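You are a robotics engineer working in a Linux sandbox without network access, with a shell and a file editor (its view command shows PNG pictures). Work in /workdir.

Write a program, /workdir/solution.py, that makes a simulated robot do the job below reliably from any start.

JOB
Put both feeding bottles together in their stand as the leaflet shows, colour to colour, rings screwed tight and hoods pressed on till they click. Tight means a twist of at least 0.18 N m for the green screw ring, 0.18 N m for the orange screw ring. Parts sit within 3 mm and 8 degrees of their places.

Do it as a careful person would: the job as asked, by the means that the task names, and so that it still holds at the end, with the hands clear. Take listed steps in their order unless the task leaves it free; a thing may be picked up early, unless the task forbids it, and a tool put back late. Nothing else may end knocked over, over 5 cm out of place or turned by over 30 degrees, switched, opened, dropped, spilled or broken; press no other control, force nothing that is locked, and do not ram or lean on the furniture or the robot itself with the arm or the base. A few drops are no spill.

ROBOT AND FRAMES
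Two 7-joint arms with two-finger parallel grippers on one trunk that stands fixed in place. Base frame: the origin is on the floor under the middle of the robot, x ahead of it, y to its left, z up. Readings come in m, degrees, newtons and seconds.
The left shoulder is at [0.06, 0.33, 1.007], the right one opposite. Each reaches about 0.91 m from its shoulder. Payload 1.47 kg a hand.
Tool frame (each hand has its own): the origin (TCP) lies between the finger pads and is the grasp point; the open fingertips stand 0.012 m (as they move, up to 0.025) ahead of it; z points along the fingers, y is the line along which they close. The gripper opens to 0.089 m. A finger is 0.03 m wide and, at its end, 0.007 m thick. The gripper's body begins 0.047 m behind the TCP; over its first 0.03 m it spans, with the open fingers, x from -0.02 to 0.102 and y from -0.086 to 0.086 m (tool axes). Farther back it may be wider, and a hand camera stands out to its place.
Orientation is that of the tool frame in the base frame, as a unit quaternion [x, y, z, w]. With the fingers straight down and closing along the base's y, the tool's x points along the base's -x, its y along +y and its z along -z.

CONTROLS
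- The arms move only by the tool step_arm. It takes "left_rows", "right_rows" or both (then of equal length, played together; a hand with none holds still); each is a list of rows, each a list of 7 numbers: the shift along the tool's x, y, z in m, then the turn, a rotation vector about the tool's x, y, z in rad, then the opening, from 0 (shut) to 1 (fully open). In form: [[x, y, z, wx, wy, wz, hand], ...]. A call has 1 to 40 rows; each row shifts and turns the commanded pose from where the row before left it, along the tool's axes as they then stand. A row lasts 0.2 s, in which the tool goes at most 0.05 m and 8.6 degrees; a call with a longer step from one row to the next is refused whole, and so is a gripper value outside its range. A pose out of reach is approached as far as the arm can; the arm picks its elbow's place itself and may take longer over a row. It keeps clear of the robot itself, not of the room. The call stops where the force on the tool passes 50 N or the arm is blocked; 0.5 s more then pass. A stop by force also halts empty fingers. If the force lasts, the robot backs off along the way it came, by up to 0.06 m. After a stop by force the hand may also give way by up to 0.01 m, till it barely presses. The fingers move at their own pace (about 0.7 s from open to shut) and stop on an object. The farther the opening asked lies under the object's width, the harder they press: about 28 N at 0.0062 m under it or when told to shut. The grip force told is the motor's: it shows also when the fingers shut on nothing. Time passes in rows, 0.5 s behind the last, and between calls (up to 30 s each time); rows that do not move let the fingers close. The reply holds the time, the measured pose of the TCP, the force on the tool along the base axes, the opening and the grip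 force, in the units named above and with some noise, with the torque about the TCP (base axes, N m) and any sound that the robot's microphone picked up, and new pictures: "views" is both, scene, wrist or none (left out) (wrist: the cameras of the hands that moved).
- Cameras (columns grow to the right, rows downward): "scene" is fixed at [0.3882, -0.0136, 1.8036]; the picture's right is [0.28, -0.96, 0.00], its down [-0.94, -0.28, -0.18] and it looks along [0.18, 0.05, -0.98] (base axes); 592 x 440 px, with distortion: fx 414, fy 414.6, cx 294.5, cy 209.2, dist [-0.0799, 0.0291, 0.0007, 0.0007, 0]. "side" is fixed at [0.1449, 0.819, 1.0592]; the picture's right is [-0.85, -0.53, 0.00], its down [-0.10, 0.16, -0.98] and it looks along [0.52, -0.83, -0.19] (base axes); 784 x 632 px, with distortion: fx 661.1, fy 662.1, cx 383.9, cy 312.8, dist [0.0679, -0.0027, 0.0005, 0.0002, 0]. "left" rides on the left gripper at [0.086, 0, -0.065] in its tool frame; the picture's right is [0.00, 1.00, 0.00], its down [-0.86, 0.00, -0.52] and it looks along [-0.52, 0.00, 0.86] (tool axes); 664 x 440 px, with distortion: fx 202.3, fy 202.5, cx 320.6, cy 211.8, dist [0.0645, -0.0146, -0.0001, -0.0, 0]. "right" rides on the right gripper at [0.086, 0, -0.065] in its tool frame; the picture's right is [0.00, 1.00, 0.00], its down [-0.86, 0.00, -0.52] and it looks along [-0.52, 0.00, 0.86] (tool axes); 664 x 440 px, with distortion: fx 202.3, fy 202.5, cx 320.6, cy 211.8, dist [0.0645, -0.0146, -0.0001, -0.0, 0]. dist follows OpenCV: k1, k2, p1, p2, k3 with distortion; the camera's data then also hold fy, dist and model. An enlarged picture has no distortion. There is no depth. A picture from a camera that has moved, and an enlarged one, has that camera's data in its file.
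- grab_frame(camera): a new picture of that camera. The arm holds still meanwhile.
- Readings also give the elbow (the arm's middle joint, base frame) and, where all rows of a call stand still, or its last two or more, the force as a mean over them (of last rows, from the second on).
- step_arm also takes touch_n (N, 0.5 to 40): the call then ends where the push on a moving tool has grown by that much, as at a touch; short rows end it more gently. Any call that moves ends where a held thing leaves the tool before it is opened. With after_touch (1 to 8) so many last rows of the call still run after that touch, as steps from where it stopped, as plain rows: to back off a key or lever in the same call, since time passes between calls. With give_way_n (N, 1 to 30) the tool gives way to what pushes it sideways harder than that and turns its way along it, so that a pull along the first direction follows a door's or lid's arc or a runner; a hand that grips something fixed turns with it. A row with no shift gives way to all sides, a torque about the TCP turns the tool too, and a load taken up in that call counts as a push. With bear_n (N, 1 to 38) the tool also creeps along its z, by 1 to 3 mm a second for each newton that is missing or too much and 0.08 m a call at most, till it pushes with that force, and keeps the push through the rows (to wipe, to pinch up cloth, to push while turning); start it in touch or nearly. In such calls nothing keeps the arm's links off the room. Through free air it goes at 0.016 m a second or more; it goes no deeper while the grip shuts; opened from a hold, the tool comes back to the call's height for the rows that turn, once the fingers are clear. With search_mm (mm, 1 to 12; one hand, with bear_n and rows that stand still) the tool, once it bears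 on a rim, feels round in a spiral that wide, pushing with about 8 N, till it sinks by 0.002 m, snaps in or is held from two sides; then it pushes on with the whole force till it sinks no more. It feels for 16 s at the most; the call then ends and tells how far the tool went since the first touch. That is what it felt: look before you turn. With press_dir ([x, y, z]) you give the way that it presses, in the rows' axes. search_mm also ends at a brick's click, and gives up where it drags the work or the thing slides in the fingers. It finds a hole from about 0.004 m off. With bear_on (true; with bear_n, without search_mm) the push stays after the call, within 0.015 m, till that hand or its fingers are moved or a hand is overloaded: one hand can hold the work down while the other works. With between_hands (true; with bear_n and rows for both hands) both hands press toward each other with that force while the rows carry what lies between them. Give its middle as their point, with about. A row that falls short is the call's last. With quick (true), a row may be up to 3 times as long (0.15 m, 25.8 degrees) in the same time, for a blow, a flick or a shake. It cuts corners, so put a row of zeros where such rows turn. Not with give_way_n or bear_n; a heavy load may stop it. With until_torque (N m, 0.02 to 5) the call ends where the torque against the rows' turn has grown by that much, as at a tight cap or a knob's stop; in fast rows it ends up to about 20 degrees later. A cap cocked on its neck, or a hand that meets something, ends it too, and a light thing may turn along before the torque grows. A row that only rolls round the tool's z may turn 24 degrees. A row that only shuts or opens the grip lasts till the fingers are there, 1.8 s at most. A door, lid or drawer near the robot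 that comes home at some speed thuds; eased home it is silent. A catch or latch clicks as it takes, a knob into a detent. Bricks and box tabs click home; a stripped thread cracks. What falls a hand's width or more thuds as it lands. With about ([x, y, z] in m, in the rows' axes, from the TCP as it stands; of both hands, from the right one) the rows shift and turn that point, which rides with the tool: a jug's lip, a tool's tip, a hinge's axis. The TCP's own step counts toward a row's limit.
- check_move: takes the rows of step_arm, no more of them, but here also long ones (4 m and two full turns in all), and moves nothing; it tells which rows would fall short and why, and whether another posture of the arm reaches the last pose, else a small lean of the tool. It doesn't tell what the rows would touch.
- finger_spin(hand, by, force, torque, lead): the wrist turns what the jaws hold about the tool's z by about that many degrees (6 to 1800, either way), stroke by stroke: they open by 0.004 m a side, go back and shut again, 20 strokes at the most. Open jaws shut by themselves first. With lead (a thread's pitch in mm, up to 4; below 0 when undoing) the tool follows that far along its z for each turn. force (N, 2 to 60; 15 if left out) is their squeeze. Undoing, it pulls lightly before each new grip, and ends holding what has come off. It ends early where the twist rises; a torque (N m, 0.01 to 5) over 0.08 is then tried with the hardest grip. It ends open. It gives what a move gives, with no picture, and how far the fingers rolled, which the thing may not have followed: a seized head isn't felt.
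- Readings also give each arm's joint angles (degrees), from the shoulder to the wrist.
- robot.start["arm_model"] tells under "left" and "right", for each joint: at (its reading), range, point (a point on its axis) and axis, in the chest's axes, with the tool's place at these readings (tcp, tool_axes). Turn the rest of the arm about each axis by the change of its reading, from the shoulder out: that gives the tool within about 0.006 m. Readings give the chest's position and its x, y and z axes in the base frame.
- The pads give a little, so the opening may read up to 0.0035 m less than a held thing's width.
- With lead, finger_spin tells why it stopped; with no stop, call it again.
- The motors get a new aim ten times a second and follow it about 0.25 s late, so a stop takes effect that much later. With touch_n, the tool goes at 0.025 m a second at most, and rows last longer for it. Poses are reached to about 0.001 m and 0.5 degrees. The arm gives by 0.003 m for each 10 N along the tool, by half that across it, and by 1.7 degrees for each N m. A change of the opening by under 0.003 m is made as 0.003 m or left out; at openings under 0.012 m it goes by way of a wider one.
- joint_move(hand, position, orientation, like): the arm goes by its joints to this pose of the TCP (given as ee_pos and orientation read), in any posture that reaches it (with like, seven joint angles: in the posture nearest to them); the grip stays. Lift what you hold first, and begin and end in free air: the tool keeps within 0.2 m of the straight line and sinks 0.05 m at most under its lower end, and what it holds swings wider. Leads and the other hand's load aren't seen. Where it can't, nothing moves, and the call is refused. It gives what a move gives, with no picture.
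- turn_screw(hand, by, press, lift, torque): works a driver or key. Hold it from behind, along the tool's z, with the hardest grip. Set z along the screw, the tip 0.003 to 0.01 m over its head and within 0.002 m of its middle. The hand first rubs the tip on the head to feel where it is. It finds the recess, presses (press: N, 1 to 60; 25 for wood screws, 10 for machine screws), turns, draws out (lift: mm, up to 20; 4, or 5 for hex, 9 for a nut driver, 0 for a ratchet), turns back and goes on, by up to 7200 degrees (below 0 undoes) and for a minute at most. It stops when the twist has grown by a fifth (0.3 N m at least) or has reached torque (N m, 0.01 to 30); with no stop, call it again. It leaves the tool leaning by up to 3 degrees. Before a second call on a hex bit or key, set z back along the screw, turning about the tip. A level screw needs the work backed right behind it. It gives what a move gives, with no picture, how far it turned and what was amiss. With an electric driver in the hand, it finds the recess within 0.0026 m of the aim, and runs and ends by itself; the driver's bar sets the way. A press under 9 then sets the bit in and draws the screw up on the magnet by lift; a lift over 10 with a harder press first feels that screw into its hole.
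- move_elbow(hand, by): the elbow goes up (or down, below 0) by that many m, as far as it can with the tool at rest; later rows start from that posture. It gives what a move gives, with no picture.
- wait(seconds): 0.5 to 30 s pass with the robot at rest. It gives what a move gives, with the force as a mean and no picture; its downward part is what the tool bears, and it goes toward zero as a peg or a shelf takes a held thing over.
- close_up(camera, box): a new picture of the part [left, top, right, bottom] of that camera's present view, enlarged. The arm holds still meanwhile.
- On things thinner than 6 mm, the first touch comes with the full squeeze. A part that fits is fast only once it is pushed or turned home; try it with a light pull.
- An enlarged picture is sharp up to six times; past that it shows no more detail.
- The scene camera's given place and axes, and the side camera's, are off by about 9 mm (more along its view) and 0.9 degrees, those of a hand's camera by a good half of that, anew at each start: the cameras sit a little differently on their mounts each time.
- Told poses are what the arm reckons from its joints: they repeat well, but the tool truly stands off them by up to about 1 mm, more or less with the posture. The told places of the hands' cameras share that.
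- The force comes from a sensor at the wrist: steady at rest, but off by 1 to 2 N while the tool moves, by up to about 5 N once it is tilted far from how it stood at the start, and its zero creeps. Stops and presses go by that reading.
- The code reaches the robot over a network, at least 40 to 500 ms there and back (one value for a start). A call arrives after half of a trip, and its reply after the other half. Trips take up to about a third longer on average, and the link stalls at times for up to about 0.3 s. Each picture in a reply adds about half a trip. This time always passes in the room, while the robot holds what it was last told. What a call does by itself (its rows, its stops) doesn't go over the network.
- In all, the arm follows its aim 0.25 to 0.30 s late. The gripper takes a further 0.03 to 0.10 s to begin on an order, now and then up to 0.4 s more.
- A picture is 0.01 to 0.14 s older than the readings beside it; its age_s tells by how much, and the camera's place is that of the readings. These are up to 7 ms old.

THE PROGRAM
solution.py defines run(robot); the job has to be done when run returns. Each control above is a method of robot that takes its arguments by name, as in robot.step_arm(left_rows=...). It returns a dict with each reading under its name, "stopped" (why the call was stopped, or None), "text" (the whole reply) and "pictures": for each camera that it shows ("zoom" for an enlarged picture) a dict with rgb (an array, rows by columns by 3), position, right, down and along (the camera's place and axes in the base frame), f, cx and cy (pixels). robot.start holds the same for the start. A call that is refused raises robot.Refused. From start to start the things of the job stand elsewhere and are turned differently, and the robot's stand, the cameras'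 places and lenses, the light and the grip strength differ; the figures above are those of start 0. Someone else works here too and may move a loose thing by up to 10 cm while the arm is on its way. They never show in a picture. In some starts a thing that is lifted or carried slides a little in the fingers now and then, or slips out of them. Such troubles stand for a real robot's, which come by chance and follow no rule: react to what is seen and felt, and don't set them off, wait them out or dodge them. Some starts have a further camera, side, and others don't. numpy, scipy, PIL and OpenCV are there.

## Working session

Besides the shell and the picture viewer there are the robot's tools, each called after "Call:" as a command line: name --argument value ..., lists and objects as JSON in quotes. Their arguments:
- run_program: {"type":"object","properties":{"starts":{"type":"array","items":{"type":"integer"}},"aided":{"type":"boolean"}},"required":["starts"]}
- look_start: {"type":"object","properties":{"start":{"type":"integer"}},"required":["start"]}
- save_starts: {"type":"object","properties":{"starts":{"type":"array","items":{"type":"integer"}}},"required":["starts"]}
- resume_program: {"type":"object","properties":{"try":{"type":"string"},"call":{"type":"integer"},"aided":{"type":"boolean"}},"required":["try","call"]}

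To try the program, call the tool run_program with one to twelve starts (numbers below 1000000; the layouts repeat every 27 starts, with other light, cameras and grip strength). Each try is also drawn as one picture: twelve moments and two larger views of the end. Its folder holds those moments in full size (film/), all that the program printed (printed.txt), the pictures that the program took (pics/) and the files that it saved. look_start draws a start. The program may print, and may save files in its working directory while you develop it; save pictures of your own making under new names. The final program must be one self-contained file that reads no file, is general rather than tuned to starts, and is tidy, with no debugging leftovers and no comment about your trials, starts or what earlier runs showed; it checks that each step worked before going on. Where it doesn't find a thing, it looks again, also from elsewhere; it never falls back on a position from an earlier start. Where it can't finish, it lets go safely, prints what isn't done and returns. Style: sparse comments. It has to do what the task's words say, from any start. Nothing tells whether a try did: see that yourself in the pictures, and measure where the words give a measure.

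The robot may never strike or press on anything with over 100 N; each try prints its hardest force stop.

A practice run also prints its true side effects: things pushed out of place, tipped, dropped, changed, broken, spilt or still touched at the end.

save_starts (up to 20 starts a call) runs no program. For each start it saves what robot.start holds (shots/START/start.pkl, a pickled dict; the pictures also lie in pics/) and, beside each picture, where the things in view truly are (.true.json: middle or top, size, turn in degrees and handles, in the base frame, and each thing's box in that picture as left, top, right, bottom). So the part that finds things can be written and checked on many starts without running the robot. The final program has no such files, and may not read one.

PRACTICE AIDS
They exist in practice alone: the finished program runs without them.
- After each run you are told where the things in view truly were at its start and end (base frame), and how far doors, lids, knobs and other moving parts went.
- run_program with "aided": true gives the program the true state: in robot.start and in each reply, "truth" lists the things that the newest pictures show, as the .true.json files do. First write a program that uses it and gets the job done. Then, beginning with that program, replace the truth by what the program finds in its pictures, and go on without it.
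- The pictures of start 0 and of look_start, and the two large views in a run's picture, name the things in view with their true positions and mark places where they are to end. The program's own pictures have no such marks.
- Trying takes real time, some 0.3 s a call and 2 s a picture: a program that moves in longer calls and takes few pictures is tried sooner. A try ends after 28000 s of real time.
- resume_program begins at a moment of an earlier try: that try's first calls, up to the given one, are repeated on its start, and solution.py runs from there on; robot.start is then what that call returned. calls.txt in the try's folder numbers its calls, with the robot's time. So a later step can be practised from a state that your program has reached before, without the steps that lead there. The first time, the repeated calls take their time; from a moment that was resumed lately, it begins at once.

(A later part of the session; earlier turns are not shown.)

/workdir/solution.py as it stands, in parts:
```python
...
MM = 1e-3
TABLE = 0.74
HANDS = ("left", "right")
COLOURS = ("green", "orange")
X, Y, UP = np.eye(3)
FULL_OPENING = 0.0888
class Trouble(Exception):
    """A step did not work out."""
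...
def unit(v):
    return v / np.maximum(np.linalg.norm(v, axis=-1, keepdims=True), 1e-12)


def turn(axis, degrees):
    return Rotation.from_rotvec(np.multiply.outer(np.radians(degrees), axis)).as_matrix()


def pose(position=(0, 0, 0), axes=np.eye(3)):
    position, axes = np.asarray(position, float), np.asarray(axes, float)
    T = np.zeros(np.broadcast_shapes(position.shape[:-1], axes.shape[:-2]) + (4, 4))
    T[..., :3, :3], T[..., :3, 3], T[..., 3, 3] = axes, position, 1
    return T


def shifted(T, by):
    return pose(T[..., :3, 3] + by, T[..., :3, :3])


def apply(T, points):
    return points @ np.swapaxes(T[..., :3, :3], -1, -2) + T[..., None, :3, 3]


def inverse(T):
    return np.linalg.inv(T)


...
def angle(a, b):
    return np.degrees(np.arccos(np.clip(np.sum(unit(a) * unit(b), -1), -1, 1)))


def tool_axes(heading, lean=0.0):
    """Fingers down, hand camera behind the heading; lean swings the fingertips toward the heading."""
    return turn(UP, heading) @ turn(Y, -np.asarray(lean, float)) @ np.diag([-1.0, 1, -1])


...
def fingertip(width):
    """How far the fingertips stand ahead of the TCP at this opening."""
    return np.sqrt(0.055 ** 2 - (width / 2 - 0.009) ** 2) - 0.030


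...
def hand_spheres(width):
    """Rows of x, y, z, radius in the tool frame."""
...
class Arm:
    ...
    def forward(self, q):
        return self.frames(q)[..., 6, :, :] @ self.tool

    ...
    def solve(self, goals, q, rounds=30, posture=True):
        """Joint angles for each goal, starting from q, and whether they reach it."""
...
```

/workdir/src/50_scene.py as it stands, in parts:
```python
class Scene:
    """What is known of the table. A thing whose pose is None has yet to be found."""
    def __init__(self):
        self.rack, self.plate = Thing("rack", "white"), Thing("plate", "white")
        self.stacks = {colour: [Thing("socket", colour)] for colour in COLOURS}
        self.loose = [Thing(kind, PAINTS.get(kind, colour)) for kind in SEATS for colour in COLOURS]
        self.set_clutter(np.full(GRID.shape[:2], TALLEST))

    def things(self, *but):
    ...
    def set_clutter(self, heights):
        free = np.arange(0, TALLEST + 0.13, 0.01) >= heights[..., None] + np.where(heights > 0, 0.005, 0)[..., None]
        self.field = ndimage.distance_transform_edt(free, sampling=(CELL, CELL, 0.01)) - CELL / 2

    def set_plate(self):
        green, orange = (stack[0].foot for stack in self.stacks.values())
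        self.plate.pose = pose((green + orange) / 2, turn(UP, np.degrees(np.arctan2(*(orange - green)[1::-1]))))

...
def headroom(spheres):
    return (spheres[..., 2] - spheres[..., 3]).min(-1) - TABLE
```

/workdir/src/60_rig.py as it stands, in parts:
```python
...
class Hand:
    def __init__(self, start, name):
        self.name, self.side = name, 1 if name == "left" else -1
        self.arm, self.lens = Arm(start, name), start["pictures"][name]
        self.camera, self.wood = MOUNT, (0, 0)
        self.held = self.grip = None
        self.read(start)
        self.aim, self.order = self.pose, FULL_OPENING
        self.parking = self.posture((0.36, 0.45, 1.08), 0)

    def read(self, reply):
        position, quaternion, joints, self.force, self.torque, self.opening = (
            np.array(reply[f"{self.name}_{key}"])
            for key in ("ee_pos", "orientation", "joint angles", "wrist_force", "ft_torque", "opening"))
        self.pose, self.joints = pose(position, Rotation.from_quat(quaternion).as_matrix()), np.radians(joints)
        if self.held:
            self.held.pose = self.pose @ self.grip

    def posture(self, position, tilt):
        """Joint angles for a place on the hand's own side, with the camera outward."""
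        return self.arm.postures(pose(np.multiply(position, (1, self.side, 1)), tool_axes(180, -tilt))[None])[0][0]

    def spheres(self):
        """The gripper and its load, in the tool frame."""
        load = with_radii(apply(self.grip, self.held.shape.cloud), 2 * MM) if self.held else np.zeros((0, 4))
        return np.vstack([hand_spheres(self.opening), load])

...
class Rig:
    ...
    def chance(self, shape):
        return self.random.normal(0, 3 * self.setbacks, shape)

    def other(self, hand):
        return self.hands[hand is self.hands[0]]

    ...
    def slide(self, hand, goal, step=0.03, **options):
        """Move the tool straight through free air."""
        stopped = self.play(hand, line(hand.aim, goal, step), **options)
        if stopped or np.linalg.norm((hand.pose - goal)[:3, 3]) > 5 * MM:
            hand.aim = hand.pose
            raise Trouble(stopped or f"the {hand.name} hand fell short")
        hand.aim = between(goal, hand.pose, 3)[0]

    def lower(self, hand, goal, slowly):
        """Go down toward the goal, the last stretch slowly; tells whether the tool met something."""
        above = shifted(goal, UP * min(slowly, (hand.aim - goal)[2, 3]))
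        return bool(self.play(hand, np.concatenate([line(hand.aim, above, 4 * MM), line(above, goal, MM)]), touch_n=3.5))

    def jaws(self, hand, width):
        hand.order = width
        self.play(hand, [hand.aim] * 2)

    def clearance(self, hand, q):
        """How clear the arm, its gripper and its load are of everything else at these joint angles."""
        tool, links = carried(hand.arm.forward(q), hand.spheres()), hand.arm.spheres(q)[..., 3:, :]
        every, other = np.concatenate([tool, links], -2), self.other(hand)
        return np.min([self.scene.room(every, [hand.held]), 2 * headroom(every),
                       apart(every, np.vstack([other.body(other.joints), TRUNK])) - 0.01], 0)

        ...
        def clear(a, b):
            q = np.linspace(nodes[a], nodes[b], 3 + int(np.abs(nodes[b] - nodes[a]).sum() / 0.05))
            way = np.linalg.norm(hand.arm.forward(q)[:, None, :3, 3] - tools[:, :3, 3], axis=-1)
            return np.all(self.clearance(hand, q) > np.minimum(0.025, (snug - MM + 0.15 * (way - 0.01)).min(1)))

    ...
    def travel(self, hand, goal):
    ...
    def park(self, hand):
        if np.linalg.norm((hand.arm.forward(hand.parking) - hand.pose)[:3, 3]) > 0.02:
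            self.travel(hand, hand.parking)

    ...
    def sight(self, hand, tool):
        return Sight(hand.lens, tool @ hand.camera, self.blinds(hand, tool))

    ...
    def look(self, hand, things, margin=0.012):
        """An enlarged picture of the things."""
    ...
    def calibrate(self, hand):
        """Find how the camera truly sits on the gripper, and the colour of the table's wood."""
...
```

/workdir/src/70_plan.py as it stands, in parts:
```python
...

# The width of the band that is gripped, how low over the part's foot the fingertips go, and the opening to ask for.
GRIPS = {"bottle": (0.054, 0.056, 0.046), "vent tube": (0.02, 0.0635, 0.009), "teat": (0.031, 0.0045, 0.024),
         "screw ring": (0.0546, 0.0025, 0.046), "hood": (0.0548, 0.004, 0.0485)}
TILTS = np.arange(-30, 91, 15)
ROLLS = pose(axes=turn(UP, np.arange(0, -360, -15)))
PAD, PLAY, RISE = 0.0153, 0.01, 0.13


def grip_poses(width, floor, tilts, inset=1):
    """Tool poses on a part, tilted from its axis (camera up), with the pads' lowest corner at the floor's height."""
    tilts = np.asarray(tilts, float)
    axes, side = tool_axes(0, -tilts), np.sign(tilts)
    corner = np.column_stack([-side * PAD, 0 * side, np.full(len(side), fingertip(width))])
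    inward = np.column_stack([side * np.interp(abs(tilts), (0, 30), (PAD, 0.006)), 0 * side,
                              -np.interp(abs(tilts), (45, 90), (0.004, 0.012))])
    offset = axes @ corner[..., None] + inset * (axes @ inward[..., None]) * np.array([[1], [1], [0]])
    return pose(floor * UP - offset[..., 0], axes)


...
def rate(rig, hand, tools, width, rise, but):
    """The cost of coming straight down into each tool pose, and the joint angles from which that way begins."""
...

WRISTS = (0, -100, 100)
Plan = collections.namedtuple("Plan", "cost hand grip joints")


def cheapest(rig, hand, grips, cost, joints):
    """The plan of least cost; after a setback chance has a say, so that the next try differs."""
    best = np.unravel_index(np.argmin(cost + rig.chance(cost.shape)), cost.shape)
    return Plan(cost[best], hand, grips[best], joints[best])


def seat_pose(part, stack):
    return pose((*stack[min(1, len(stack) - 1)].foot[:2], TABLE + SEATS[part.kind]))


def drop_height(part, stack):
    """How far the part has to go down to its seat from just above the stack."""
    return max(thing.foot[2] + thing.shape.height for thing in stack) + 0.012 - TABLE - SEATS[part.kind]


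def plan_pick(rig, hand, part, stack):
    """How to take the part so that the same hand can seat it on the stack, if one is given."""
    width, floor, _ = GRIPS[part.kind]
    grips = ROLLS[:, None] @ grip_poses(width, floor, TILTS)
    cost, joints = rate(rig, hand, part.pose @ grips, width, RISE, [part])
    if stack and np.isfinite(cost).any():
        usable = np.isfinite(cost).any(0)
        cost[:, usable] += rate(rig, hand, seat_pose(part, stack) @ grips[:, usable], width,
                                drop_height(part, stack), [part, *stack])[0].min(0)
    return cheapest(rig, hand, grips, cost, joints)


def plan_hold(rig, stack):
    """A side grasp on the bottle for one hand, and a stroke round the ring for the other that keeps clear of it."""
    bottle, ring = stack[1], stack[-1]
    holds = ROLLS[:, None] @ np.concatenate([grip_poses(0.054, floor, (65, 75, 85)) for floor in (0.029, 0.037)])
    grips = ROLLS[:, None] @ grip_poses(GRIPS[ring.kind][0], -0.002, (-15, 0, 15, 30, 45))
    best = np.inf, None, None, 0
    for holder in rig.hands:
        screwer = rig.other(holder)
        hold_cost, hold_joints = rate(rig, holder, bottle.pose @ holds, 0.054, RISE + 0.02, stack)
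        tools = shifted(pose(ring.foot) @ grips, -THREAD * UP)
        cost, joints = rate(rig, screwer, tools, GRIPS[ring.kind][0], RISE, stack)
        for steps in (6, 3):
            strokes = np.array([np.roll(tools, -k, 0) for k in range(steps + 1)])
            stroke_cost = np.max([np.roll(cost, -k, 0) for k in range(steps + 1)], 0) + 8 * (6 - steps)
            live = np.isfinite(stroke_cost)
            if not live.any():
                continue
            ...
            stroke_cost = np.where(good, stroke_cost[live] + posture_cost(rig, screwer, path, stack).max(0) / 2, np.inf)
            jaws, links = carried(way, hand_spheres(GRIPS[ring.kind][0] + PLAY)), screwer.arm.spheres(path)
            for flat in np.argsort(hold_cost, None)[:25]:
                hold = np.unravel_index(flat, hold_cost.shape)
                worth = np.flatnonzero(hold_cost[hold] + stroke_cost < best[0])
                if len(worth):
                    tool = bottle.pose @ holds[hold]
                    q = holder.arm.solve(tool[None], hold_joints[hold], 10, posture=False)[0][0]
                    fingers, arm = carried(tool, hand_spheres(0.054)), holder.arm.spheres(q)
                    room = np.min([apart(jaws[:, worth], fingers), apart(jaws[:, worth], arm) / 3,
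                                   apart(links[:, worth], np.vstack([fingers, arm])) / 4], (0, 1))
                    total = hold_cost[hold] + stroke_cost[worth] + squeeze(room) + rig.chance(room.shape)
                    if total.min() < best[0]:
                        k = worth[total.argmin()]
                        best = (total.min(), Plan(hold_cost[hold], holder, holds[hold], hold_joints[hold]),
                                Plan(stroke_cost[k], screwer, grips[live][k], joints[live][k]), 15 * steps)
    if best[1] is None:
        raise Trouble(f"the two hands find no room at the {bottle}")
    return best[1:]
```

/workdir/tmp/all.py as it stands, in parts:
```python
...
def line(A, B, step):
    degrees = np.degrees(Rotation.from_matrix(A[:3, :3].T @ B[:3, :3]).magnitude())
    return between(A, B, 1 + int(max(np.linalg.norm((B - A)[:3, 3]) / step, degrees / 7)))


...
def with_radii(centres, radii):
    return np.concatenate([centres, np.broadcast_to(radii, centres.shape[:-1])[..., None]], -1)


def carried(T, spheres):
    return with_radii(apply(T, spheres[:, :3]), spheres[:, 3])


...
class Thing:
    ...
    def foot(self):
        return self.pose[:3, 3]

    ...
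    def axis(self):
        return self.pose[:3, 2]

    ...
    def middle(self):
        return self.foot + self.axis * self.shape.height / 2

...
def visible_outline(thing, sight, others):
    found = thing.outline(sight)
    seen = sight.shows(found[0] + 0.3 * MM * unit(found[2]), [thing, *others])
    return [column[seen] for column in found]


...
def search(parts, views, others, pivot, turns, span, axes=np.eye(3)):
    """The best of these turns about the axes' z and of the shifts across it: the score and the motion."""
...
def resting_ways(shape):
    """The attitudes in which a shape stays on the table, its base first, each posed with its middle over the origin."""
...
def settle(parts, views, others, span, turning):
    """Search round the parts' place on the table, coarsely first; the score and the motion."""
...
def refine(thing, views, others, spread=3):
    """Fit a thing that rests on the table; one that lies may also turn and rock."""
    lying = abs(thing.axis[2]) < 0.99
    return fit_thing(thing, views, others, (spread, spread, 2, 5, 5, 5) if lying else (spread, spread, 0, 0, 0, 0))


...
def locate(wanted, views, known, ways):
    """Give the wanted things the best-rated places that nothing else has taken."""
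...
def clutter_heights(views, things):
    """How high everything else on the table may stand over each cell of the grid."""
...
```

View /workdir/tmp/a.png

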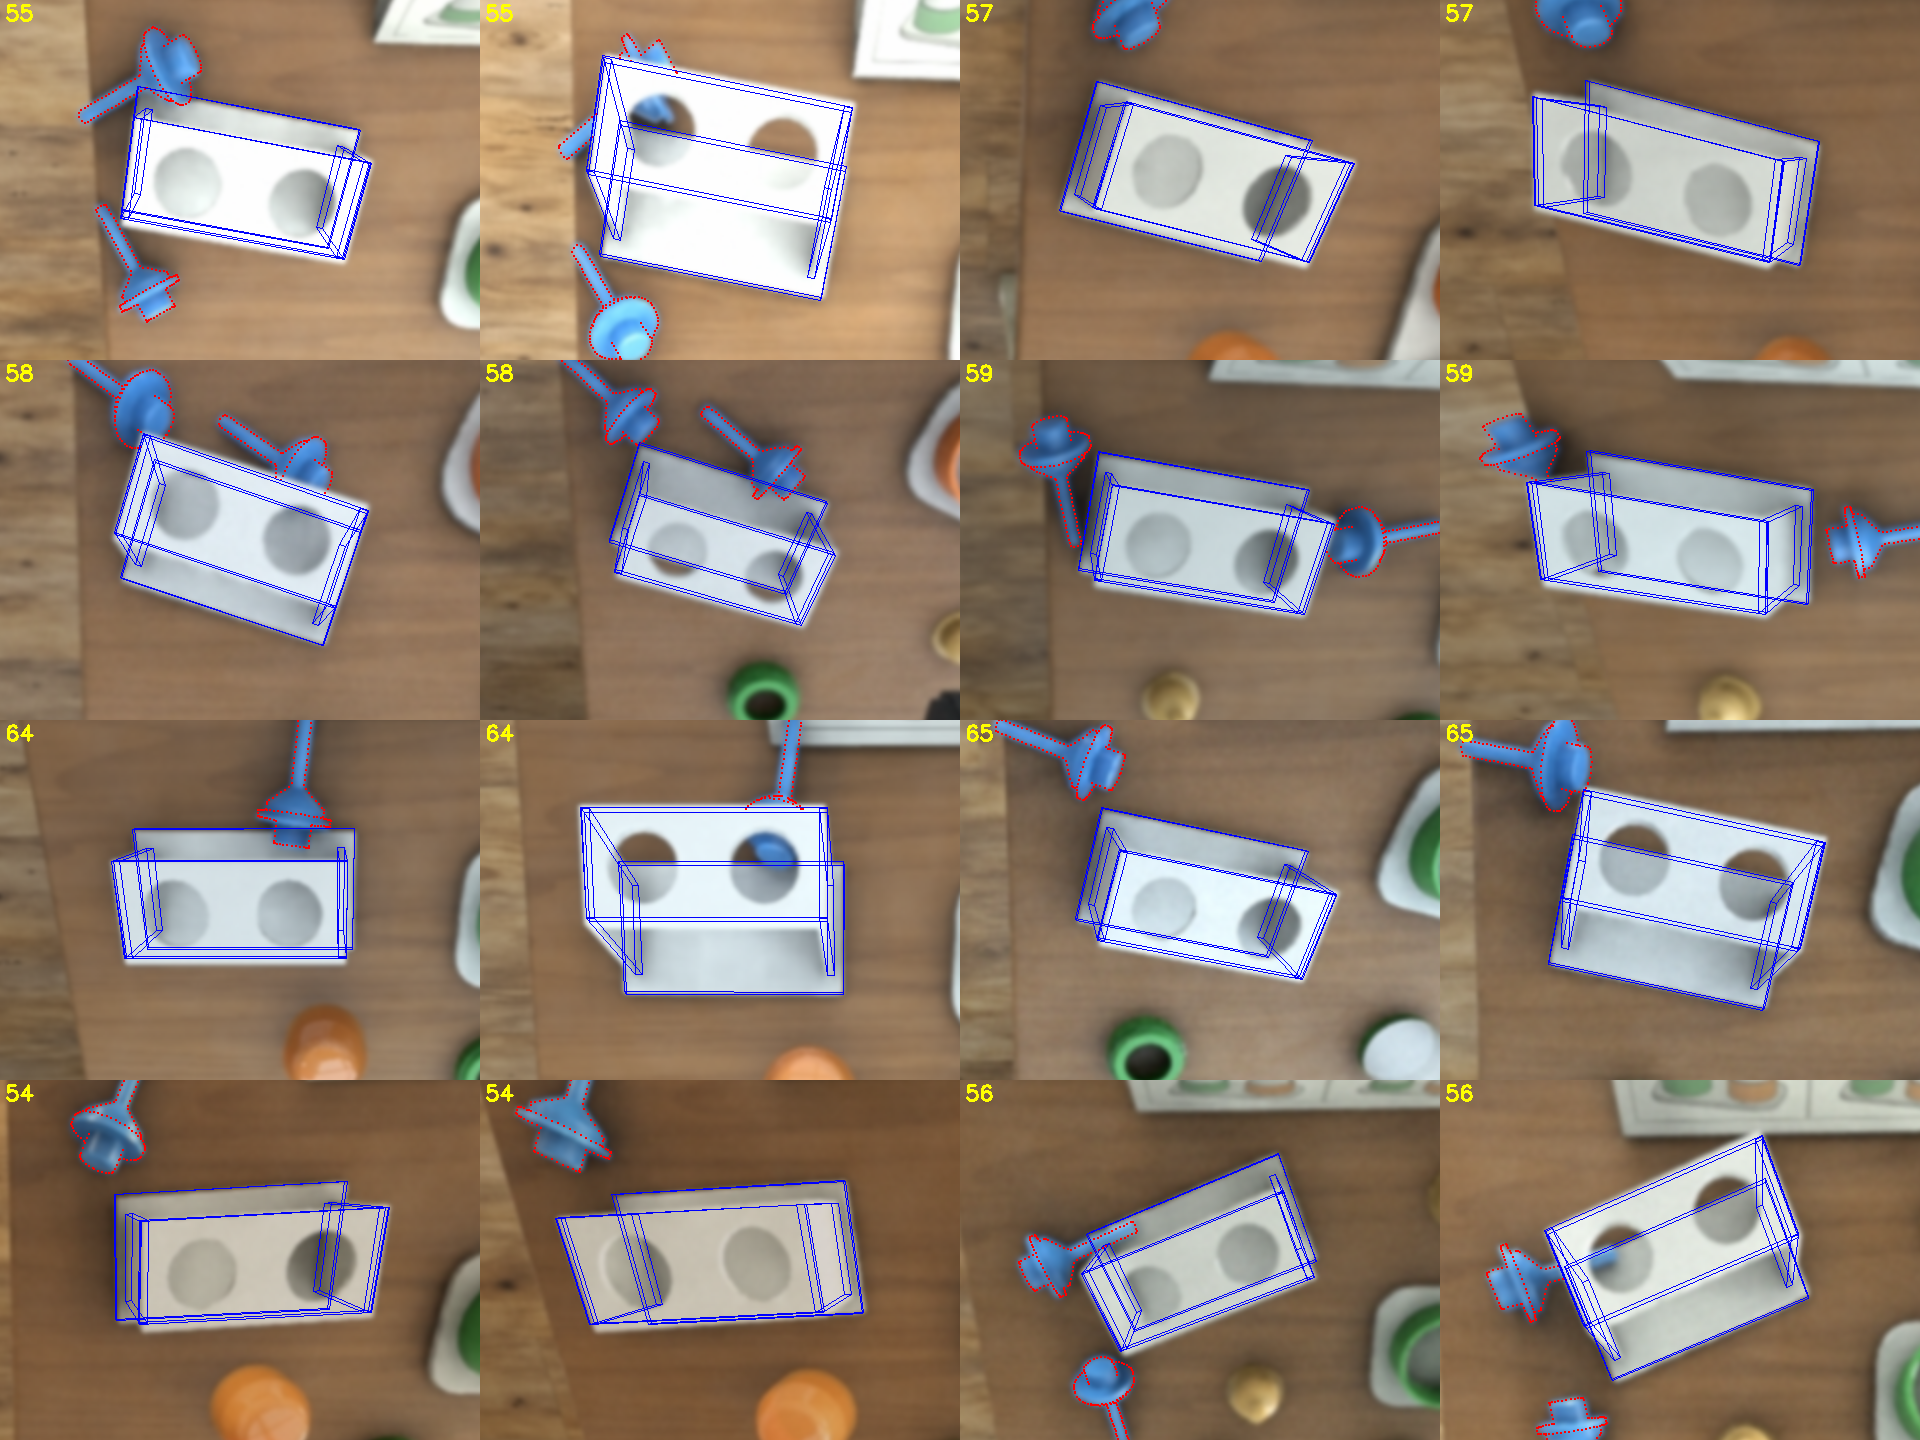

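```bash
cd /workdir && python - <<'EOF'
p='src/70_plan.py'; s=open(p).read()
s=s.replace('''WRISTS = (0, -100, 100)
Plan = collections.namedtuple("Plan", "cost hand grip joints")


def cheapest(rig, hand, grips, cost, joints):
    """The plan of least cost; after a setback chance has a say, so that the next try differs."""
    best = np.unravel_index(np.argmin(cost + rig.chance(cost.shape)), cost.shape)
    return Plan(cost[best], hand, grips[best], joints[best])
''','''def cheapest(rig, hand, grasp, grips, cost, joints):
    """The plan of least cost; after a setback chance has a say, so that the next try differs."""
    cost = cost + rig.chance(cost.shape)
    best = np.unravel_index(np.argmin(cost), cost.shape)
    return Plan(cost[best], hand, grasp, grips[best], joints[best])
''')
a=s.index("# The width of the band"); b=s.index("def grip_poses")
s=s[:a]+'''PAD, PLAY, RISE = 0.0153, 0.01, 0.13
WRISTS = (0, -100, 100)
ROLLS = pose(axes=turn(UP, np.arange(0, -360, -15)))
# A grasp: the width that is gripped, the opening to ask for, and the tool's poses on the part (roll, variant).
Grasp = collections.namedtuple("Grasp", "width order grips")
Plan = collections.namedtuple("Plan", "cost hand grasp grip joints")


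'''+s[b:]
s=s.replace("""    return pose(floor * UP - offset[..., 0], axes)
""",'''    return ROLLS[:, None] @ pose(floor * UP - offset[..., 0], axes)


def grasp_of(width, order, floors, tilts=range(-30, 91, 15), **options):
    return Grasp(width, order, np.concatenate([grip_poses(width, floor, tilts, **options) for floor in floors], 1))


GRASPS = {"bottle": grasp_of(0.054, 0.046, [0.056]),
          "vent tube": grasp_of(0.02, 0.009, [0.0635]),
          "teat": grasp_of(0.031, 0.024, [0.0045]),
          "screw ring": grasp_of(0.0546, 0.046, [0.0025]),
          "hood": grasp_of(0.0548, 0.0485, [0.004])}
BY_STEM = Grasp(0.007, 0, ROLLS[:, None] @ np.array([
    pose((0, 0, 0.028), tool_axes(0, tilt)) @ pose((0, 0, depth - fingertip(0.007)))
    for tilt in (-105, -90, -75, 75, 90, 105) for depth in (0.005, 0.008)]))
HOLDING = grasp_of(0.054, 0.044, (0.029, 0.037), (65, 75, 85))
SCREWING = grasp_of(0.0546, 0.046, [-0.002], range(-15, 46, 15))
PRESSING = grasp_of(0.013, 0.013, [SHAPES["hood"].height], range(0, 46, 15), inset=0)
''')
a=s.index("def plan_pick"); b=s.index("    best = np.inf, None, None, 0")
s=s[:a]+'''def plan_pick(rig, hand, part, grasp, stack=None):
    """How to take the part; if a stack is given, so that the same hand can seat it there."""
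    cost, joints = rate(rig, hand, part.pose @ grasp.grips, grasp.width, RISE, [part])
    usable = np.isfinite(cost).any(0)
    if stack and usable.any():
        cost[:, usable] += rate(rig, hand, seat_pose(part, stack) @ grasp.grips[:, usable], grasp.width,
                                drop_height(part, stack), [part, *stack])[0].min(0)
    return cheapest(rig, hand, grasp, grasp.grips, cost, joints)


def best(plans):
    return min(plans, key=lambda plan: plan.cost)


def plan_transfer(rig, part, stack):
    return best(plan_pick(rig, hand, part, GRASPS[part.kind], stack) for hand in rig.hands)


def plan_put(rig, hand, stack):
    """A free place on the table for the part in the hand, from which it is easily brought to the stack."""
    part, scene, options = hand.held, rig.scene, []
    spots = GRID[::4, ::4].reshape(-1, 3)
    spots = spots[(spots[:, :2] @ scene.area[:, :2].T + scene.area[:, 2]).max(1) < -0.01]
    room = np.minimum(scene.room(with_radii(spots[:, None] + 0.015 * UP, 0), [part], 0.09), 0.09)
    wish = np.linalg.norm(spots[:, :2] - (0.5, part.foot[1] / 3), axis=1) - 6 * room + rig.chance(len(spots)) / 100
    present = part.pose
    while len(options) < 6 and np.isfinite(wish).any():
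        spot = spots[wish.argmin()]
        wish[np.linalg.norm(spots - spot, axis=1) < 0.07] = np.inf
        for way in resting_ways(part.shape):
            if way[2, 2] > -0.5:
                places = pose(spot - TABLE * UP) @ ROLLS[:, None] @ way @ (ROLLS if way[2, 2] < 0.99 else ROLLS[:1])
                cost, joints = rate(rig, hand, places @ inverse(hand.grip), hand.grasp.width, RISE, [part])
                for roll in np.argsort(cost.min(1))[:12:4]:
                    plan = cheapest(rig, hand, hand.grasp, places[roll], cost[roll], joints[roll])
                    if np.isfinite(plan.cost):
                        part.pose = plan.grip
                        options.append(plan._replace(cost=plan.cost + min(plan_transfer(rig, part, stack).cost, 200)))
                        part.pose = present
    if not options:
        raise Trouble(f"there is no place to put the {part} down")
    return best(options)


def plan_hold(rig, stack):
    """A side grasp on the bottle for one hand, and a stroke round the ring for the other that keeps clear of it."""
    bottle, ring, holds, grips = stack[1], stack[-1], HOLDING.grips, SCREWING.grips
'''+s[b:]
s=s.replace("best = np.inf, None, None, 0","found = np.inf, None, None, 0").replace("best[0]","found[0]").replace("best = (total.min()","found = (total.min()").replace("if best[1] is None","if found[1] is None").replace("return best[1:]","return found[1:]")
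s=s.replace("GRIPS[ring.kind][0]","SCREWING.width").replace("bottle.pose @ holds, 0.054,","bottle.pose @ holds, HOLDING.width,").replace("hand_spheres(0.054)","hand_spheres(HOLDING.width)")
s=s.replace("Plan(hold_cost[hold], holder, holds","Plan(hold_cost[hold], holder, HOLDING, holds").replace("                                Plan(stroke_cost[k], screwer, grips","                                 Plan(stroke_cost[k], screwer, SCREWING, grips")
open(p,'w').write(s)
p='src/60_rig.py'; s=open(p).read()
s=s.replace("self.held = self.grip = None","self.held = self.grip = self.grasp = None")
open(p,'w').write(s)
EOF
cat > src/80_job.py <<'EOF'


# ---------------------------------------------------------------- the job

OUTLOOKS = (((0.69, 0.12, 1.07), 6), ((0.70, 0.38, 1.07), 6), ((0.47, 0.35, 1.05), 24), ((0.47, 0.09, 1.05), 24))
TIGHT = 0.28


class Job:
    def __init__(self, robot):
        self.scene = Scene()
        self.rig = Rig(robot, self.scene)
        self.done = []

    def survey(self):
        """Look over the whole table for the things that have yet to be found, and map the rest."""
        rig, scene, views = self.rig, self.scene, []
        for hand in rig.hands:
            rig.park(rig.other(hand))
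            if hand.camera is MOUNT:
                rig.calibrate(hand)
            for place, tilt in OUTLOOKS:
                rig.travel(hand, hand.posture(place + np.clip(rig.chance(3) / 100, (-0.04, -0.04, 0), (0.01, 0.04, 0.02)), tilt))
                views.append(rig.view(hand, [100, 0, 540, 292]))
        if scene.rack.pose is None:
            locate([scene.rack], views, scene.things(), slice(1))
        for ways in (slice(1), slice(1, None)):
            locate(scene.missing(), views, scene.things(), ways)
        if scene.missing():
            raise Trouble(f"the {scene.missing()[0]} is not to be seen")
        scene.set_plate()
        scene.set_clutter(clutter_heights(views, scene.things()))
        if scene.area is None:
            scene.area = ConvexHull([thing.middle[:2] for thing in scene.things()]).equations

    def pinpoint(self, hand, part, margin):
        """Find a loose part again near its place."""
        view, others = self.rig.look(hand, [part], margin), self.scene.things(part)
        found, support = refine(part, [view], others)
        if support < 0.75:
            score, motion = settle([part], [view], others, margin / 2, abs(part.axis[2]) < 0.99)
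            found, support = max(refine(part.at(motion @ part.pose), [view], others), (found, support), key=lambda f: f[1])
        if support < 0.45:
            part.pose = None
            locate([part], [view], others, slice(None))
            raise Trouble(f"the {part} is not where it was")
        moved = np.linalg.norm(found.middle - part.middle) > 7 * MM or angle(found.axis, part.axis) > 12
        part.pose = found.pose
        if moved:
            raise Trouble(f"the {part} has moved")

    def regard(self, view, stack):
        """Find the stack's axis again in a picture; tells whether that worked."""
        base = stack[min(1, len(stack) - 1)]
        others = self.scene.things(base)
        found, support = refine(base, [view], others, 2)
        if support > 0.5:
            for thing in stack:
                thing.pose = shifted(thing.pose, found.foot - base.foot) if thing is not base else thing.pose
            base.pose = found.pose
        return support > 0.5

    def feel(self, hand, view):
        """Find how the part sits in the fingers."""
        part, axes = hand.held, hand.pose[:3, :3] @ turn(X, -90)
        others, spread = self.scene.things(part), (3, 3, 0.7, 0.7, 0.7, 8)
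        found, support = fit_thing(part, [view], others, spread, axes=axes)
        if support < 0.75:
            pivot, motion = hand.pose[:3, 3] + 0.015 * hand.pose[:3, 2], np.eye(4)
            for turns, span in ((range(-32, 33, 8), 0.016), ((-4, 0, 4), 0.004)):
                motion = search([part.at(motion @ part.pose)], [view], others, pivot, turns, span, axes)[1] @ motion
            found, support = max(fit_thing(part.at(motion @ part.pose), [view], others, spread, axes=axes),
                                 (found, support), key=lambda f: f[1])
        if support < 0.4:
            raise Trouble(f"the {part} is not seen in the fingers")
        part.pose, hand.grip = found.pose, inverse(hand.pose) @ found.pose

    def vantage(self, hand, joints, stack):
        """Go to the posture, or to one near it from which the hand's camera sees the stack better."""
        rig, base, tool = self.rig, stack[min(1, len(stack) - 1)], hand.arm.forward(joints)
        across = unit(tool[:3, 1] * (1, 1, 0))
        tools = shifted(tool, np.array([0 * UP, 0.09 * across, -0.09 * across, 0.09 * across + 0.05 * UP,
                                        -0.09 * across + 0.05 * UP, 0.06 * UP]))
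        postures, reached = hand.arm.solve(tools, joints, 10, posture=False)
        seen = np.zeros(len(tools))
        for k in np.flatnonzero(reached & (rig.clearance(hand, postures) > 0.01)):
            load = [hand.held.at(tools[k] @ hand.grip)] if hand.held else []
            others = self.scene.things(base, hand.held) + load
            seen[k] = len(visible_outline(base, rig.sight(hand, tools[k]), others)[0]) * (1.7 if k == 0 else 1)
        rig.travel(hand, postures[seen.argmax()])
        view = rig.look(hand, stack[-2:] + [base] + [hand.held] * bool(hand.held))
        if hand.held:
            self.feel(hand, view)
        if not self.regard(view, stack):
            raise Trouble(f"the {base} is not where it was")
        return view

    def grip(self, hand, grasp, thing):
        self.rig.jaws(hand, grasp.order)
        if not -0.007 < hand.opening - grasp.width < 0.003 or hand.opening < grasp.order + MM:
            raise Trouble(f"the fingers did not close on the {thing}")

    def let_go(self, hand, rise):
        hand.held = None
        self.rig.jaws(hand, min(hand.opening + PLAY + 2 * MM, FULL_OPENING))
        self.rig.slide(hand, shifted(hand.pose, rise * UP), 0.015)

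    def pick(self, plan, part):
        rig, hand = self.rig, plan.hand
        rig.park(rig.other(hand))
        rig.jaws(hand, plan.grasp.width + PLAY)
        rig.travel(hand, plan.joints)
        self.pinpoint(hand, part, 0.05)
        tool = part.pose @ plan.grip
        top = apply(part.pose, part.shape.cloud)[:, 2].max() - TABLE
        rig.slide(hand, shifted(tool, UP * (top + 0.012 - headroom(carried(tool, hand.spheres())))), 0.005, touch_n=5)
        self.pinpoint(hand, part, 0.012)
        tool = part.pose @ plan.grip
        rig.slide(hand, shifted(tool, UP * (hand.aim - tool)[2, 3]))
        rig.slide(hand, tool, 0.003, touch_n=4)
        self.grip(hand, plan.grasp, part)
        hand.held, hand.grasp, hand.grip = part, plan.grasp, inverse(hand.pose) @ part.pose
        hand.grip[1, 3] = inverse(plan.grip)[1, 3]
        rig.slide(hand, shifted(tool, 0.03 * UP), 0.005, touch_n=6)
        rig.slide(hand, shifted(tool, 0.07 * UP), 0.015)
        self.feel(hand, rig.look(hand, [part]))

    def put_down(self, hand, stack):
        rig, part = self.rig, hand.held
        plan = plan_put(rig, hand, stack)
        rig.travel(hand, plan.joints)
        self.feel(hand, rig.look(hand, [part]))
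        tool = plan.grip @ inverse(hand.grip)
        rig.slide(hand, shifted(tool, 0.1 * UP))
        rig.lower(hand, shifted(tool, -MM * UP), 0.006)
        if (hand.pose - tool)[2, 3] > 0.005:
            raise Trouble(f"something is in the way of the {part}")
        self.let_go(hand, RISE)

    def relocate(self, part, stack):
        """Move a part that cannot be taken straight to its seat to a better place."""
        grasps = [GRASPS[part.kind]] + [BY_STEM] * (part.kind == "vent tube")
        plan = best(plan_pick(self.rig, hand, part, grasp) for hand in self.rig.hands for grasp in grasps)
        if np.isinf(plan.cost):
            raise Trouble(f"no hand can take the {part}")
        self.pick(plan, part)
        self.put_down(plan.hand, stack)

    def seat(self, hand, stack):
        rig, part = self.rig, hand.held
        rise = drop_height(part, stack)
        grips = ROLLS @ inverse(hand.grip)
        plan = cheapest(rig, hand, hand.grasp, ROLLS, *rate(
            rig, hand, seat_pose(part, stack) @ grips, hand.grasp.width, rise, [part, *stack]))
        if np.isinf(plan.cost):
            self.put_down(hand, stack)
            raise Trouble(f"the {part} had to be put down")

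        def tool(height):
            return shifted(seat_pose(part, stack) @ plan.grip @ inverse(hand.grip), height * UP)

        self.vantage(hand, plan.joints, stack)
        rig.slide(hand, shifted(tool(rise), UP * max(0, (hand.aim - tool(rise))[2, 3])))
        rig.slide(hand, tool(rise))
        view = rig.look(hand, [part, *stack[-2:]])
        self.feel(hand, view)
        self.regard(view, stack)
        rig.slide(hand, tool(rise - 0.004))
        touched = rig.lower(hand, tool(-0.004), 0.02)
        if not touched or abs(part.foot[2] - TABLE - SEATS[part.kind]) > 3 * MM:
            rig.slide(hand, shifted(hand.pose, rise * UP), 0.005)
            raise Trouble(f"the {part} did not go down onto its seat")
        self.let_go(hand, rise + 0.02)
        part.pose = seat_pose(part, stack)
        self.scene.loose.remove(part)
        stack.append(part)

    def add(self, kind, colour):
        """Bring a part of this kind onto the stack of this colour."""
        rig, stack = self.rig, self.scene.stacks[colour]
        hand = next((hand for hand in rig.hands if hand.held), None)
        if not hand:
            parts = [part for part in self.scene.loose if (part.kind, part.colour) == (kind, PAINTS.get(kind, colour))]
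            plan, part = min(((plan_transfer(rig, part, stack), part) for part in parts), key=lambda pair: pair[0].cost)
            if plan.cost > 45:
                self.relocate(part, stack)
                plan = plan_transfer(rig, part, stack)
            if np.isinf(plan.cost):
                raise Trouble(f"no hand can bring the {part} to the stand")
            hand = plan.hand
            self.pick(plan, part)
        self.seat(hand, stack)

    def reach(self, plan, thing, stack, rise):
        """Look at the stack and come down to the planned pose on one of its things."""
        rig, hand = self.rig, plan.hand
        rig.jaws(hand, plan.grasp.width + PLAY)
        self.vantage(hand, plan.joints, stack)
        tool = pose(thing.foot) @ plan.grip
        rig.slide(hand, shifted(tool, UP * (hand.aim - tool)[2, 3]))
        rig.slide(hand, shifted(tool, rise * UP), 0.005, touch_n=5)

    def tighten(self, colour):
        rig, stack = self.rig, self.scene.stacks[colour]
        bottle, ring = stack[1], stack[-1]
        hold, screw, stroke = plan_hold(rig, stack)
        holder, hand = hold.hand, screw.hand
        rig.park(hand)
        self.reach(hold, bottle, stack, 0)
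        self.grip(holder, HOLDING, bottle)
        self.reach(screw, ring, stack, 0)

        def tool(degrees):
            return pose(ring.foot - UP * PITCH * degrees / 360, turn(UP, -degrees)) @ screw.grip

        def twist():
            return (hand.torque + np.cross(hand.pose[:3, 3] - ring.foot, hand.force))[2]

        snug = False
        for _ in range(1100 // stroke):
            self.grip(hand, SCREWING, ring)
            slack, turned = twist(), 0
            while turned < stroke - 2 and twist() - slack < TIGHT:
                way = [turned + 2] if snug else np.append(np.arange(turned + 5, stroke, 5), stroke)
                stopped = rig.play(hand, [tool(degrees) for degrees in way], until_torque=5 if snug else 0.1)
                turned = np.degrees(Rotation.from_matrix(tool(0)[:3, :3].T @ hand.pose[:3, :3]).magnitude()) if stopped else way[-1]
                snug = twist() - slack > 0.1
            tight = twist() - slack >= TIGHT
            lowest = TABLE + SEATS[ring.kind] - THREAD
            sunk = min(PITCH * turned / 360, ring.foot[2] - lowest)
            rig.jaws(hand, SCREWING.width + PLAY)
            if tight:
                break
            rig.play(hand, [shifted(tool(degrees), -sunk * UP) for degrees in np.linspace(turned, 0, 2 + int(turned / 7.5))[1:]])
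            ring.pose = shifted(ring.pose, -sunk * UP)
        else:
            raise Trouble(f"the {ring} does not get tight")
        ring.pose[2, 3] = lowest
        rig.slide(hand, shifted(hand.pose, RISE * UP), 0.015)
        rig.park(hand)
        self.let_go(holder, RISE + 0.02)

    def press(self, colour):
        rig, stack = self.rig, self.scene.stacks[colour]
        hood = stack[-1]
        plan = best(cheapest(rig, hand, PRESSING, PRESSING.grips, *rate(
            rig, hand, hood.pose @ PRESSING.grips, PRESSING.width, 0.04, stack)) for hand in rig.hands)
        if np.isinf(plan.cost):
            raise Trouble(f"no hand can press the {hood}")
        hand = plan.hand
        rig.park(rig.other(hand))
        self.reach(plan, hood, stack, 0.015)
        rig.jaws(hand, PRESSING.order)
        free = hand.force[2]
        rig.sounds.clear()
        rig.lower(hand, shifted(hand.aim, -0.02 * UP), 0.02)
        for _ in range(20):
            if any("snap" in sound for sound in rig.sounds) or hand.force[2] - free > 42:
                break
            rig.play(hand, line(hand.aim, shifted(hand.aim, -1.2 * MM * UP), MM))
        rig.slide(hand, shifted(hand.pose, 0.04 * UP), 0.005)
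        if not any("snap" in sound for sound in rig.sounds):
            raise Trouble(f"the {hood} did not click")

    def recover(self):
        """After a setback: let go of all but a loose part that is still held, and get clear."""
        rig = self.rig
        for hand in sorted(rig.hands, key=lambda hand: -hand.pose[2, 3]):
            if hand.held and not -0.007 < hand.opening - hand.grasp.width < 0.003:
                hand.held.pose = hand.held = None
            if not hand.held and hand.order < hand.opening:
                rig.jaws(hand, min(hand.opening + PLAY, FULL_OPENING))
            rise = 0.2 - headroom(carried(hand.pose, hand.spheres()))
            if rise > 0:
                rig.play(hand, line(hand.aim, shifted(hand.pose, rise * UP), 0.01))
                hand.aim = hand.pose

    def persist(self, step, *arguments):
        for self.rig.setbacks in range(6):
            try:
                if self.rig.setbacks:
                    self.recover()
                if self.scene.missing():
                    self.survey()
                return step(*arguments)
            except Trouble as trouble:
                reason = trouble
        raise reason

    def steps(self):
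        for kind in SEATS:
            for colour in COLOURS:
                yield f"{kind} on the {colour} side", self.add, kind, colour
                if kind == "hood":
                    yield f"{colour} hood pressed on", self.press, colour
            if kind == "screw ring":
                for colour in COLOURS:
                    yield f"{colour} ring screwed tight", self.tighten, colour


def run(robot):
    job = Job(robot)
    steps = list(job.steps())
    try:
        while steps:
            job.persist(*steps[0][1:])
            steps.pop(0)
    except Trouble as trouble:
        print(f"Gave up: {trouble}. Not done: {'; '.join(step[0] for step in steps)}.")
        job.recover()
    for hand in job.rig.hands:
        job.rig.park(hand)
EOF
python - <<'EOF'
p='/workdir/src/50_scene.py'; s=open(p).read()
s=s.replace("""        self.set_clutter(np.full(GRID.shape[:2], TALLEST))
""","""        self.area = None
        self.set_clutter(np.full(GRID.shape[:2], TALLEST))

    def missing(self):
        return [thing for thing in self.loose + [stack[0] for stack in self.stacks.values()] if thing.pose is None]
""")
open(p,'w').write(s)
EOF
mkdir -p dev && cat > dev/99_debug.py <<'EOF'


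# ================= development hooks =================
import pickle, time, traceback
np.set_printoptions(precision=1, suppress=True, linewidth=220)
DBG = dict(n=0, truth={}, views=[], depth=0, t0=time.time(), last=None)
def _log(*a): print(f"{DBG['n']:3d}", ' ' * DBG['depth'] + ' '.join(str(x) for x in a))
def _true(thing):
    name = {'bottle': thing.colour + ' feeding bottle', 'teat': 'teat', 'vent tube': 'vent tube', 'socket': 'bottle stand', 'rack': 'drip rack', 'plate': 'bottle stand'}.get(thing.kind, str(thing))
    C = [t for t in DBG['last'] or [] if t['name'] == name]
    if not C or thing.pose is None: return ''
    def mid(t):
        c = np.array(t['centre'])
        return c + turn(UP, t['yaw'])[:, 0] * (-.045 if thing.colour == 'green' else .045) if thing.kind == 'socket' else c
    t = min(C, key=lambda t: np.linalg.norm(mid(t) - thing.middle))
    return f"err {(thing.middle - mid(t)) / MM} tilt {angle(thing.axis, UP):.1f}/{t['tilt']}"
_call = Rig.call
def call(self, control, **a):
    DBG['n'] += 1
    try: r = _call(self, control, **a)
    except Trouble as e:
        _log('REFUSED', control, str(e)[:300]); raise
    if r.get('truth'): DBG['last'] = r['truth']
    name = a.get('hand') or next((k[:-5] for k in a if k.endswith('_rows')), None)
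    if name:
        h = self.hands[HANDS.index(name)]
        extra = [l[:110] for l in r['text'].split('\n') if l and not l.startswith(('left_', 'right_', 'chest', 'clock', 'left joints', 'right joints', 'stopped:'))]
        _log('.', control[:5], name[0], len(a.get(name + '_rows', [])) or '', np.round(h.pose[:3, 3] / MM, 1), 'F', h.force, 'Tz %.2f op %.1f' % (h.torque[2], h.opening / MM), r[name + '_grasp_force'],
             'dq %.0f' % np.abs(np.degrees(h.joints) - a['like']).max() if 'like' in a else '', extra or '')
    return r
Rig.call = call
_play = Rig.play
def play(self, hand, path, **o):
    r = _play(self, hand, path, **o)
    if not r and len(path) > 2: _log('  miss', (hand.pose - path[-1])[:3, 3] / MM, '%.2f' % np.degrees(Rotation.from_matrix(hand.pose[:3, :3].T @ path[-1][:3, :3]).magnitude()))
    return r
Rig.play = play
_view, _picture = Rig.view, Rig.picture
def picture(self, hand, box):
    DBG['pic'] = _picture(self, hand, box); return DBG['pic']
def view(self, hand, box):
    v = _view(self, hand, box); p = DBG['pic']
    DBG['views'].append(dict(n=DBG['n'], hand=hand.name, pic={k: p[k] for k in p if k != 'rgb'}, jpg=cv2.imencode('.png', p['rgb'])[1], tool=hand.pose, camera=hand.camera, wood=hand.wood, robot=v.robot, opening=hand.opening,
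                             things=[(t.kind, t.colour, t.pose.copy(), t is hand.held) for t in self.scene.things()], truth=DBG['last']))
    return v
Rig.view, Rig.picture = view, picture
_fit_thing = fit_thing
def fit_thing(thing, views, others, spread, **o):
    f, s = _fit_thing(thing, views, others, spread, **o)
    if len(views) == 1 and DBG.get('in') != 'survey': _log('fit', thing, 'sup %.2f' % s, 'n', len(visible_outline(f, views[0], others)[0]), 'mv', (f.middle - thing.middle) / MM, '%.1f' % angle(f.axis, thing.axis), _true(f))
    return f, s
def _wrap(cls, name):
    f = getattr(cls, name)
    def g(self, *a, **k):
        def d(x):
            if isinstance(x, Plan): return '%s tilt %.0f cost %.0f w%.0f q%s' % (x.hand.name, angle(x.grip[:3, 2], -UP) * np.sign(x.grip[2, 0] + 1e-9), x.cost, x.grasp.width / MM, np.degrees(x.joints).round().astype(int).tolist())
            return x.name if isinstance(x, Hand) else str(x) if isinstance(x, (Thing, str)) else ''
        _log('>', name, *map(d, a)); DBG['depth'] += 1; old = DBG.get('in'); DBG['in'] = name
        try:
            r = f(self, *a, **k)
            if name == 'survey':
                for t in self.scene.things(): _log(t, np.round(t.middle / MM), _true(t))
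            return r
        except Trouble as e:
            if not getattr(e, 'told', 0): _log('!! TROUBLE', str(e)[:200]); e.told = 1; DBG.setdefault('troubles', []).append(f"{DBG['n']}:{str(e)[:70]}")
            raise
        finally: DBG['depth'] -= 1; DBG['in'] = old
    setattr(cls, name, g)
for _n in [n for n in 'survey pick put_down relocate seat add reach tighten press recover inspect flip clear_way'.split() if hasattr(Job, n)]: _wrap(Job, _n)
_run = run
def run(robot):
    try: _run(robot)
    except Exception: print(traceback.format_exc()[-1500:])
    pickle.dump(DBG['views'], open('views.pkl', 'wb'))
    print('\n' * 40, 'END calls', DBG['n'], 'real %.0f cpu %.0f' % (time.time() - DBG['t0'], time.process_time()), DBG.get('troubles'))
EOF
cat > build.sh <<'EOF'
#!/bin/bash
# build.sh [dev]
cd /workdir; cat src/*.py > solution.py; [ "$1" = dev ] && cat dev/99_debug.py >> solution.py; python -c "import ast;ast.parse(open('solution.py').read())"; wc -l solution.py
EOF
chmod +x build.sh; ./build.sh dev; python -c "exec(open('solution.py').read())"
```

```text
1516 solution.py
```

Call:
run_program --starts '[9]' --aided true

```text
start 9: the program ran to its end; ended at 331 s after 197 calls; force stops 0; side effects: fb orange vent is still touched; picture: runs/020_start9/film.png
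truly, at the start (base frame, m): bottle stand middle [0.6, 0.007, 0.757], turned -86.0 degrees; green feeding bottle middle [0.64, -0.168, 0.799], turned -72.0 degrees; vent tube middle [0.431, 0.165, 0.754], turned -65.0 degrees; teat middle [0.427, -0.006, 0.761], turned -98.0 degrees; orange feeding bottle middle [0.696, -0.266, 0.799], turned 57.0 degrees; vent tube middle [0.717, 0.347, 0.753], turned 87.0 degrees; teat middle [0.694, 0.113, 0.761], turned 168.0 degrees; green screw ring middle [0.527, 0.197, 0.75], turned 65.0 degrees; green hood middle [0.472, -0.24, 0.765], turned -26.0 degrees; orange screw ring middle [0.436, -0.095, 0.75], turned 73.0 degrees; orange hood middle [0.468, 0.3, 0.765], turned -80.0 degrees; cone sieve middle [0.465, -0.42, 0.774], turned -90.0 degrees; press bowl middle [0.629, -0.4, 0.773], turned -12.0 degrees; pulp cup middle [0.465, -0.53, 0.769], turned -90.0 degrees; drip rack middle [0.65, 0.28, 0.774], turned -90.0 degrees
truly, at the end (base frame, m): bottle stand middle [0.6, 0.007, 0.757], turned -86.0 degrees; green feeding bottle middle [0.597, 0.053, 0.809], turned -57.0 degrees; vent tube middle [0.598, 0.052, 0.845], turned -16.0 degrees; teat middle [0.427, -0.006, 0.761], turned -98.0 degrees; orange feeding bottle middle [0.603, -0.039, 0.809], turned 88.0 degrees; vent tube middle [0.315, 0.45, 1.064], turned 90.0 degrees; teat middle [0.694, 0.113, 0.761], turned 168.0 degrees; green screw ring middle [0.527, 0.197, 0.75], turned 65.0 degrees; green hood middle [0.472, -0.24, 0.765], turned -26.0 degrees; orange screw ring middle [0.436, -0.095, 0.75], turned 73.0 degrees; orange hood middle [0.468, 0.3, 0.765], turned -80.0 degrees; cone sieve middle [0.465, -0.42, 0.774], turned -90.0 degrees; pulp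 cup middle [0.465, -0.53, 0.769], turned -90.0 degrees; berry press crank middle [0.474, -0.652, 0.762], turned -84.0 degrees; press bowl middle [0.629, -0.4, 0.773], turned -12.0 degrees; berry press foot middle [0.62, -0.645, 0.854], turned -90.0 degrees
refused: it found no way there; nothing moved
184 > recover
184 > add vent tube orange
184  > seat left 
185   . joint l  [585.9 -39.9 966.2] F [ 0.5  0.6 -0.7] Tz -0.08 op 20.4 27.4 dq 1 
187   fit blue vent tube sup 0.66 n 49 mv [-0.3 -0.   0.7] 0.1 err [ 2.3  0.  -3. ] tilt 0.1/1
187   fit blue vent tube sup 0.68 n 49 mv [-1. -0. -0.] 0.1 err [ 2.7 -0.  -3.7] tilt 0.1/1
187   fit orange bottle sup 0.65 n 138 mv [0.1 0.3 0. ] 0.0 err [ 0.8 -0.1  0. ] tilt 0.0/0
188   . step_ l 1 [585.8 -39.9 966.3] F [ 0.6  0.4 -0.7] Tz -0.05 op 20.4 27.6  
189   . step_ l 1 [585.8 -39.9 966.3] F [ 0.5  0.4 -0.7] Tz -0.05 op 20.4 27.6  
190   fit blue vent tube sup 0.68 n 49 mv [-0.4  0.   0.7] 0.1 err [ 2.3  0.  -3. ] tilt 0.1/1
190   fit blue vent tube sup 0.66 n 49 mv [-1.  0. -0.] 0.0 err [ 2.7  0.  -3.8] tilt 0.1/1
190   fit orange bottle sup 0.66 n 137 mv [-0.  0.  0.] 0.0 err [ 0.8 -0.1  0. ] tilt 0.0/0
191   . step_ l 1 [586.8 -39.1 961.8] F [ 0.7  0.6 -0.5] Tz -0.09 op 20.4 27.8  
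192   . step_ l 35 [586.5 -38.7 890.4] F [ 1.1 -0.1  2. ] Tz -0.06 op 20.4 28.2  
192     miss [0.1 0.5 0.9] 0.33
193   . step_ l 15 [586.  -37.6 963. ] F [ 1.   0.4 -1. ] Tz -0.06 op 20.4 27.8  
193     miss [-0.5  1.1  0.6] 0.23
193   !! TROUBLE the blue vent tube did not go down onto its seat
Gave up: the blue vent tube did not go down onto its seat. Not done: vent tube on the orange side; teat on the green side; teat on the orange side; screw ring on the green side; screw ring on the orange side; green ring screwed tight; orange ring screwed tight; hood on the green side; green hood pressed on; hood on the orange side; orange hood pressed on.
193 > recover
194  . step_ l 7 [ 586.5  -36.3 1026.8] F [ 0.8  0.3 -0.5] Tz -0.05 op 20.4 27.7  
194    miss [ 0.5  1.3 -0.7] 0.00
195 . joint l  [ 533.8  407.2 1070.5] F [ 0.6  0.8 -0.9] Tz 0.05 op 20.4 27.4 dq 2 
196 . joint l  [ 360.   450.4 1079.8] F [ 0.4  0.2 -0.6] Tz 0.00 op 20.4 27.9 dq 1 








































 END calls 197 real 381 cpu 21 ['109:joint_move was refused: it found no way there; nothing moved', '114:joint_move was refused: it found no way there; nothing moved', '151:the blue vent tube did not go down onto its seat', '161:the blue vent tube did not go down onto its seat', '171:the blue vent tube did not go down onto its seat', '181:the blue vent tube did not go down onto its seat', '184:joint_move was refused: it found no way there; nothing moved', '193:the blue vent tube did not go down onto its seat']
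```

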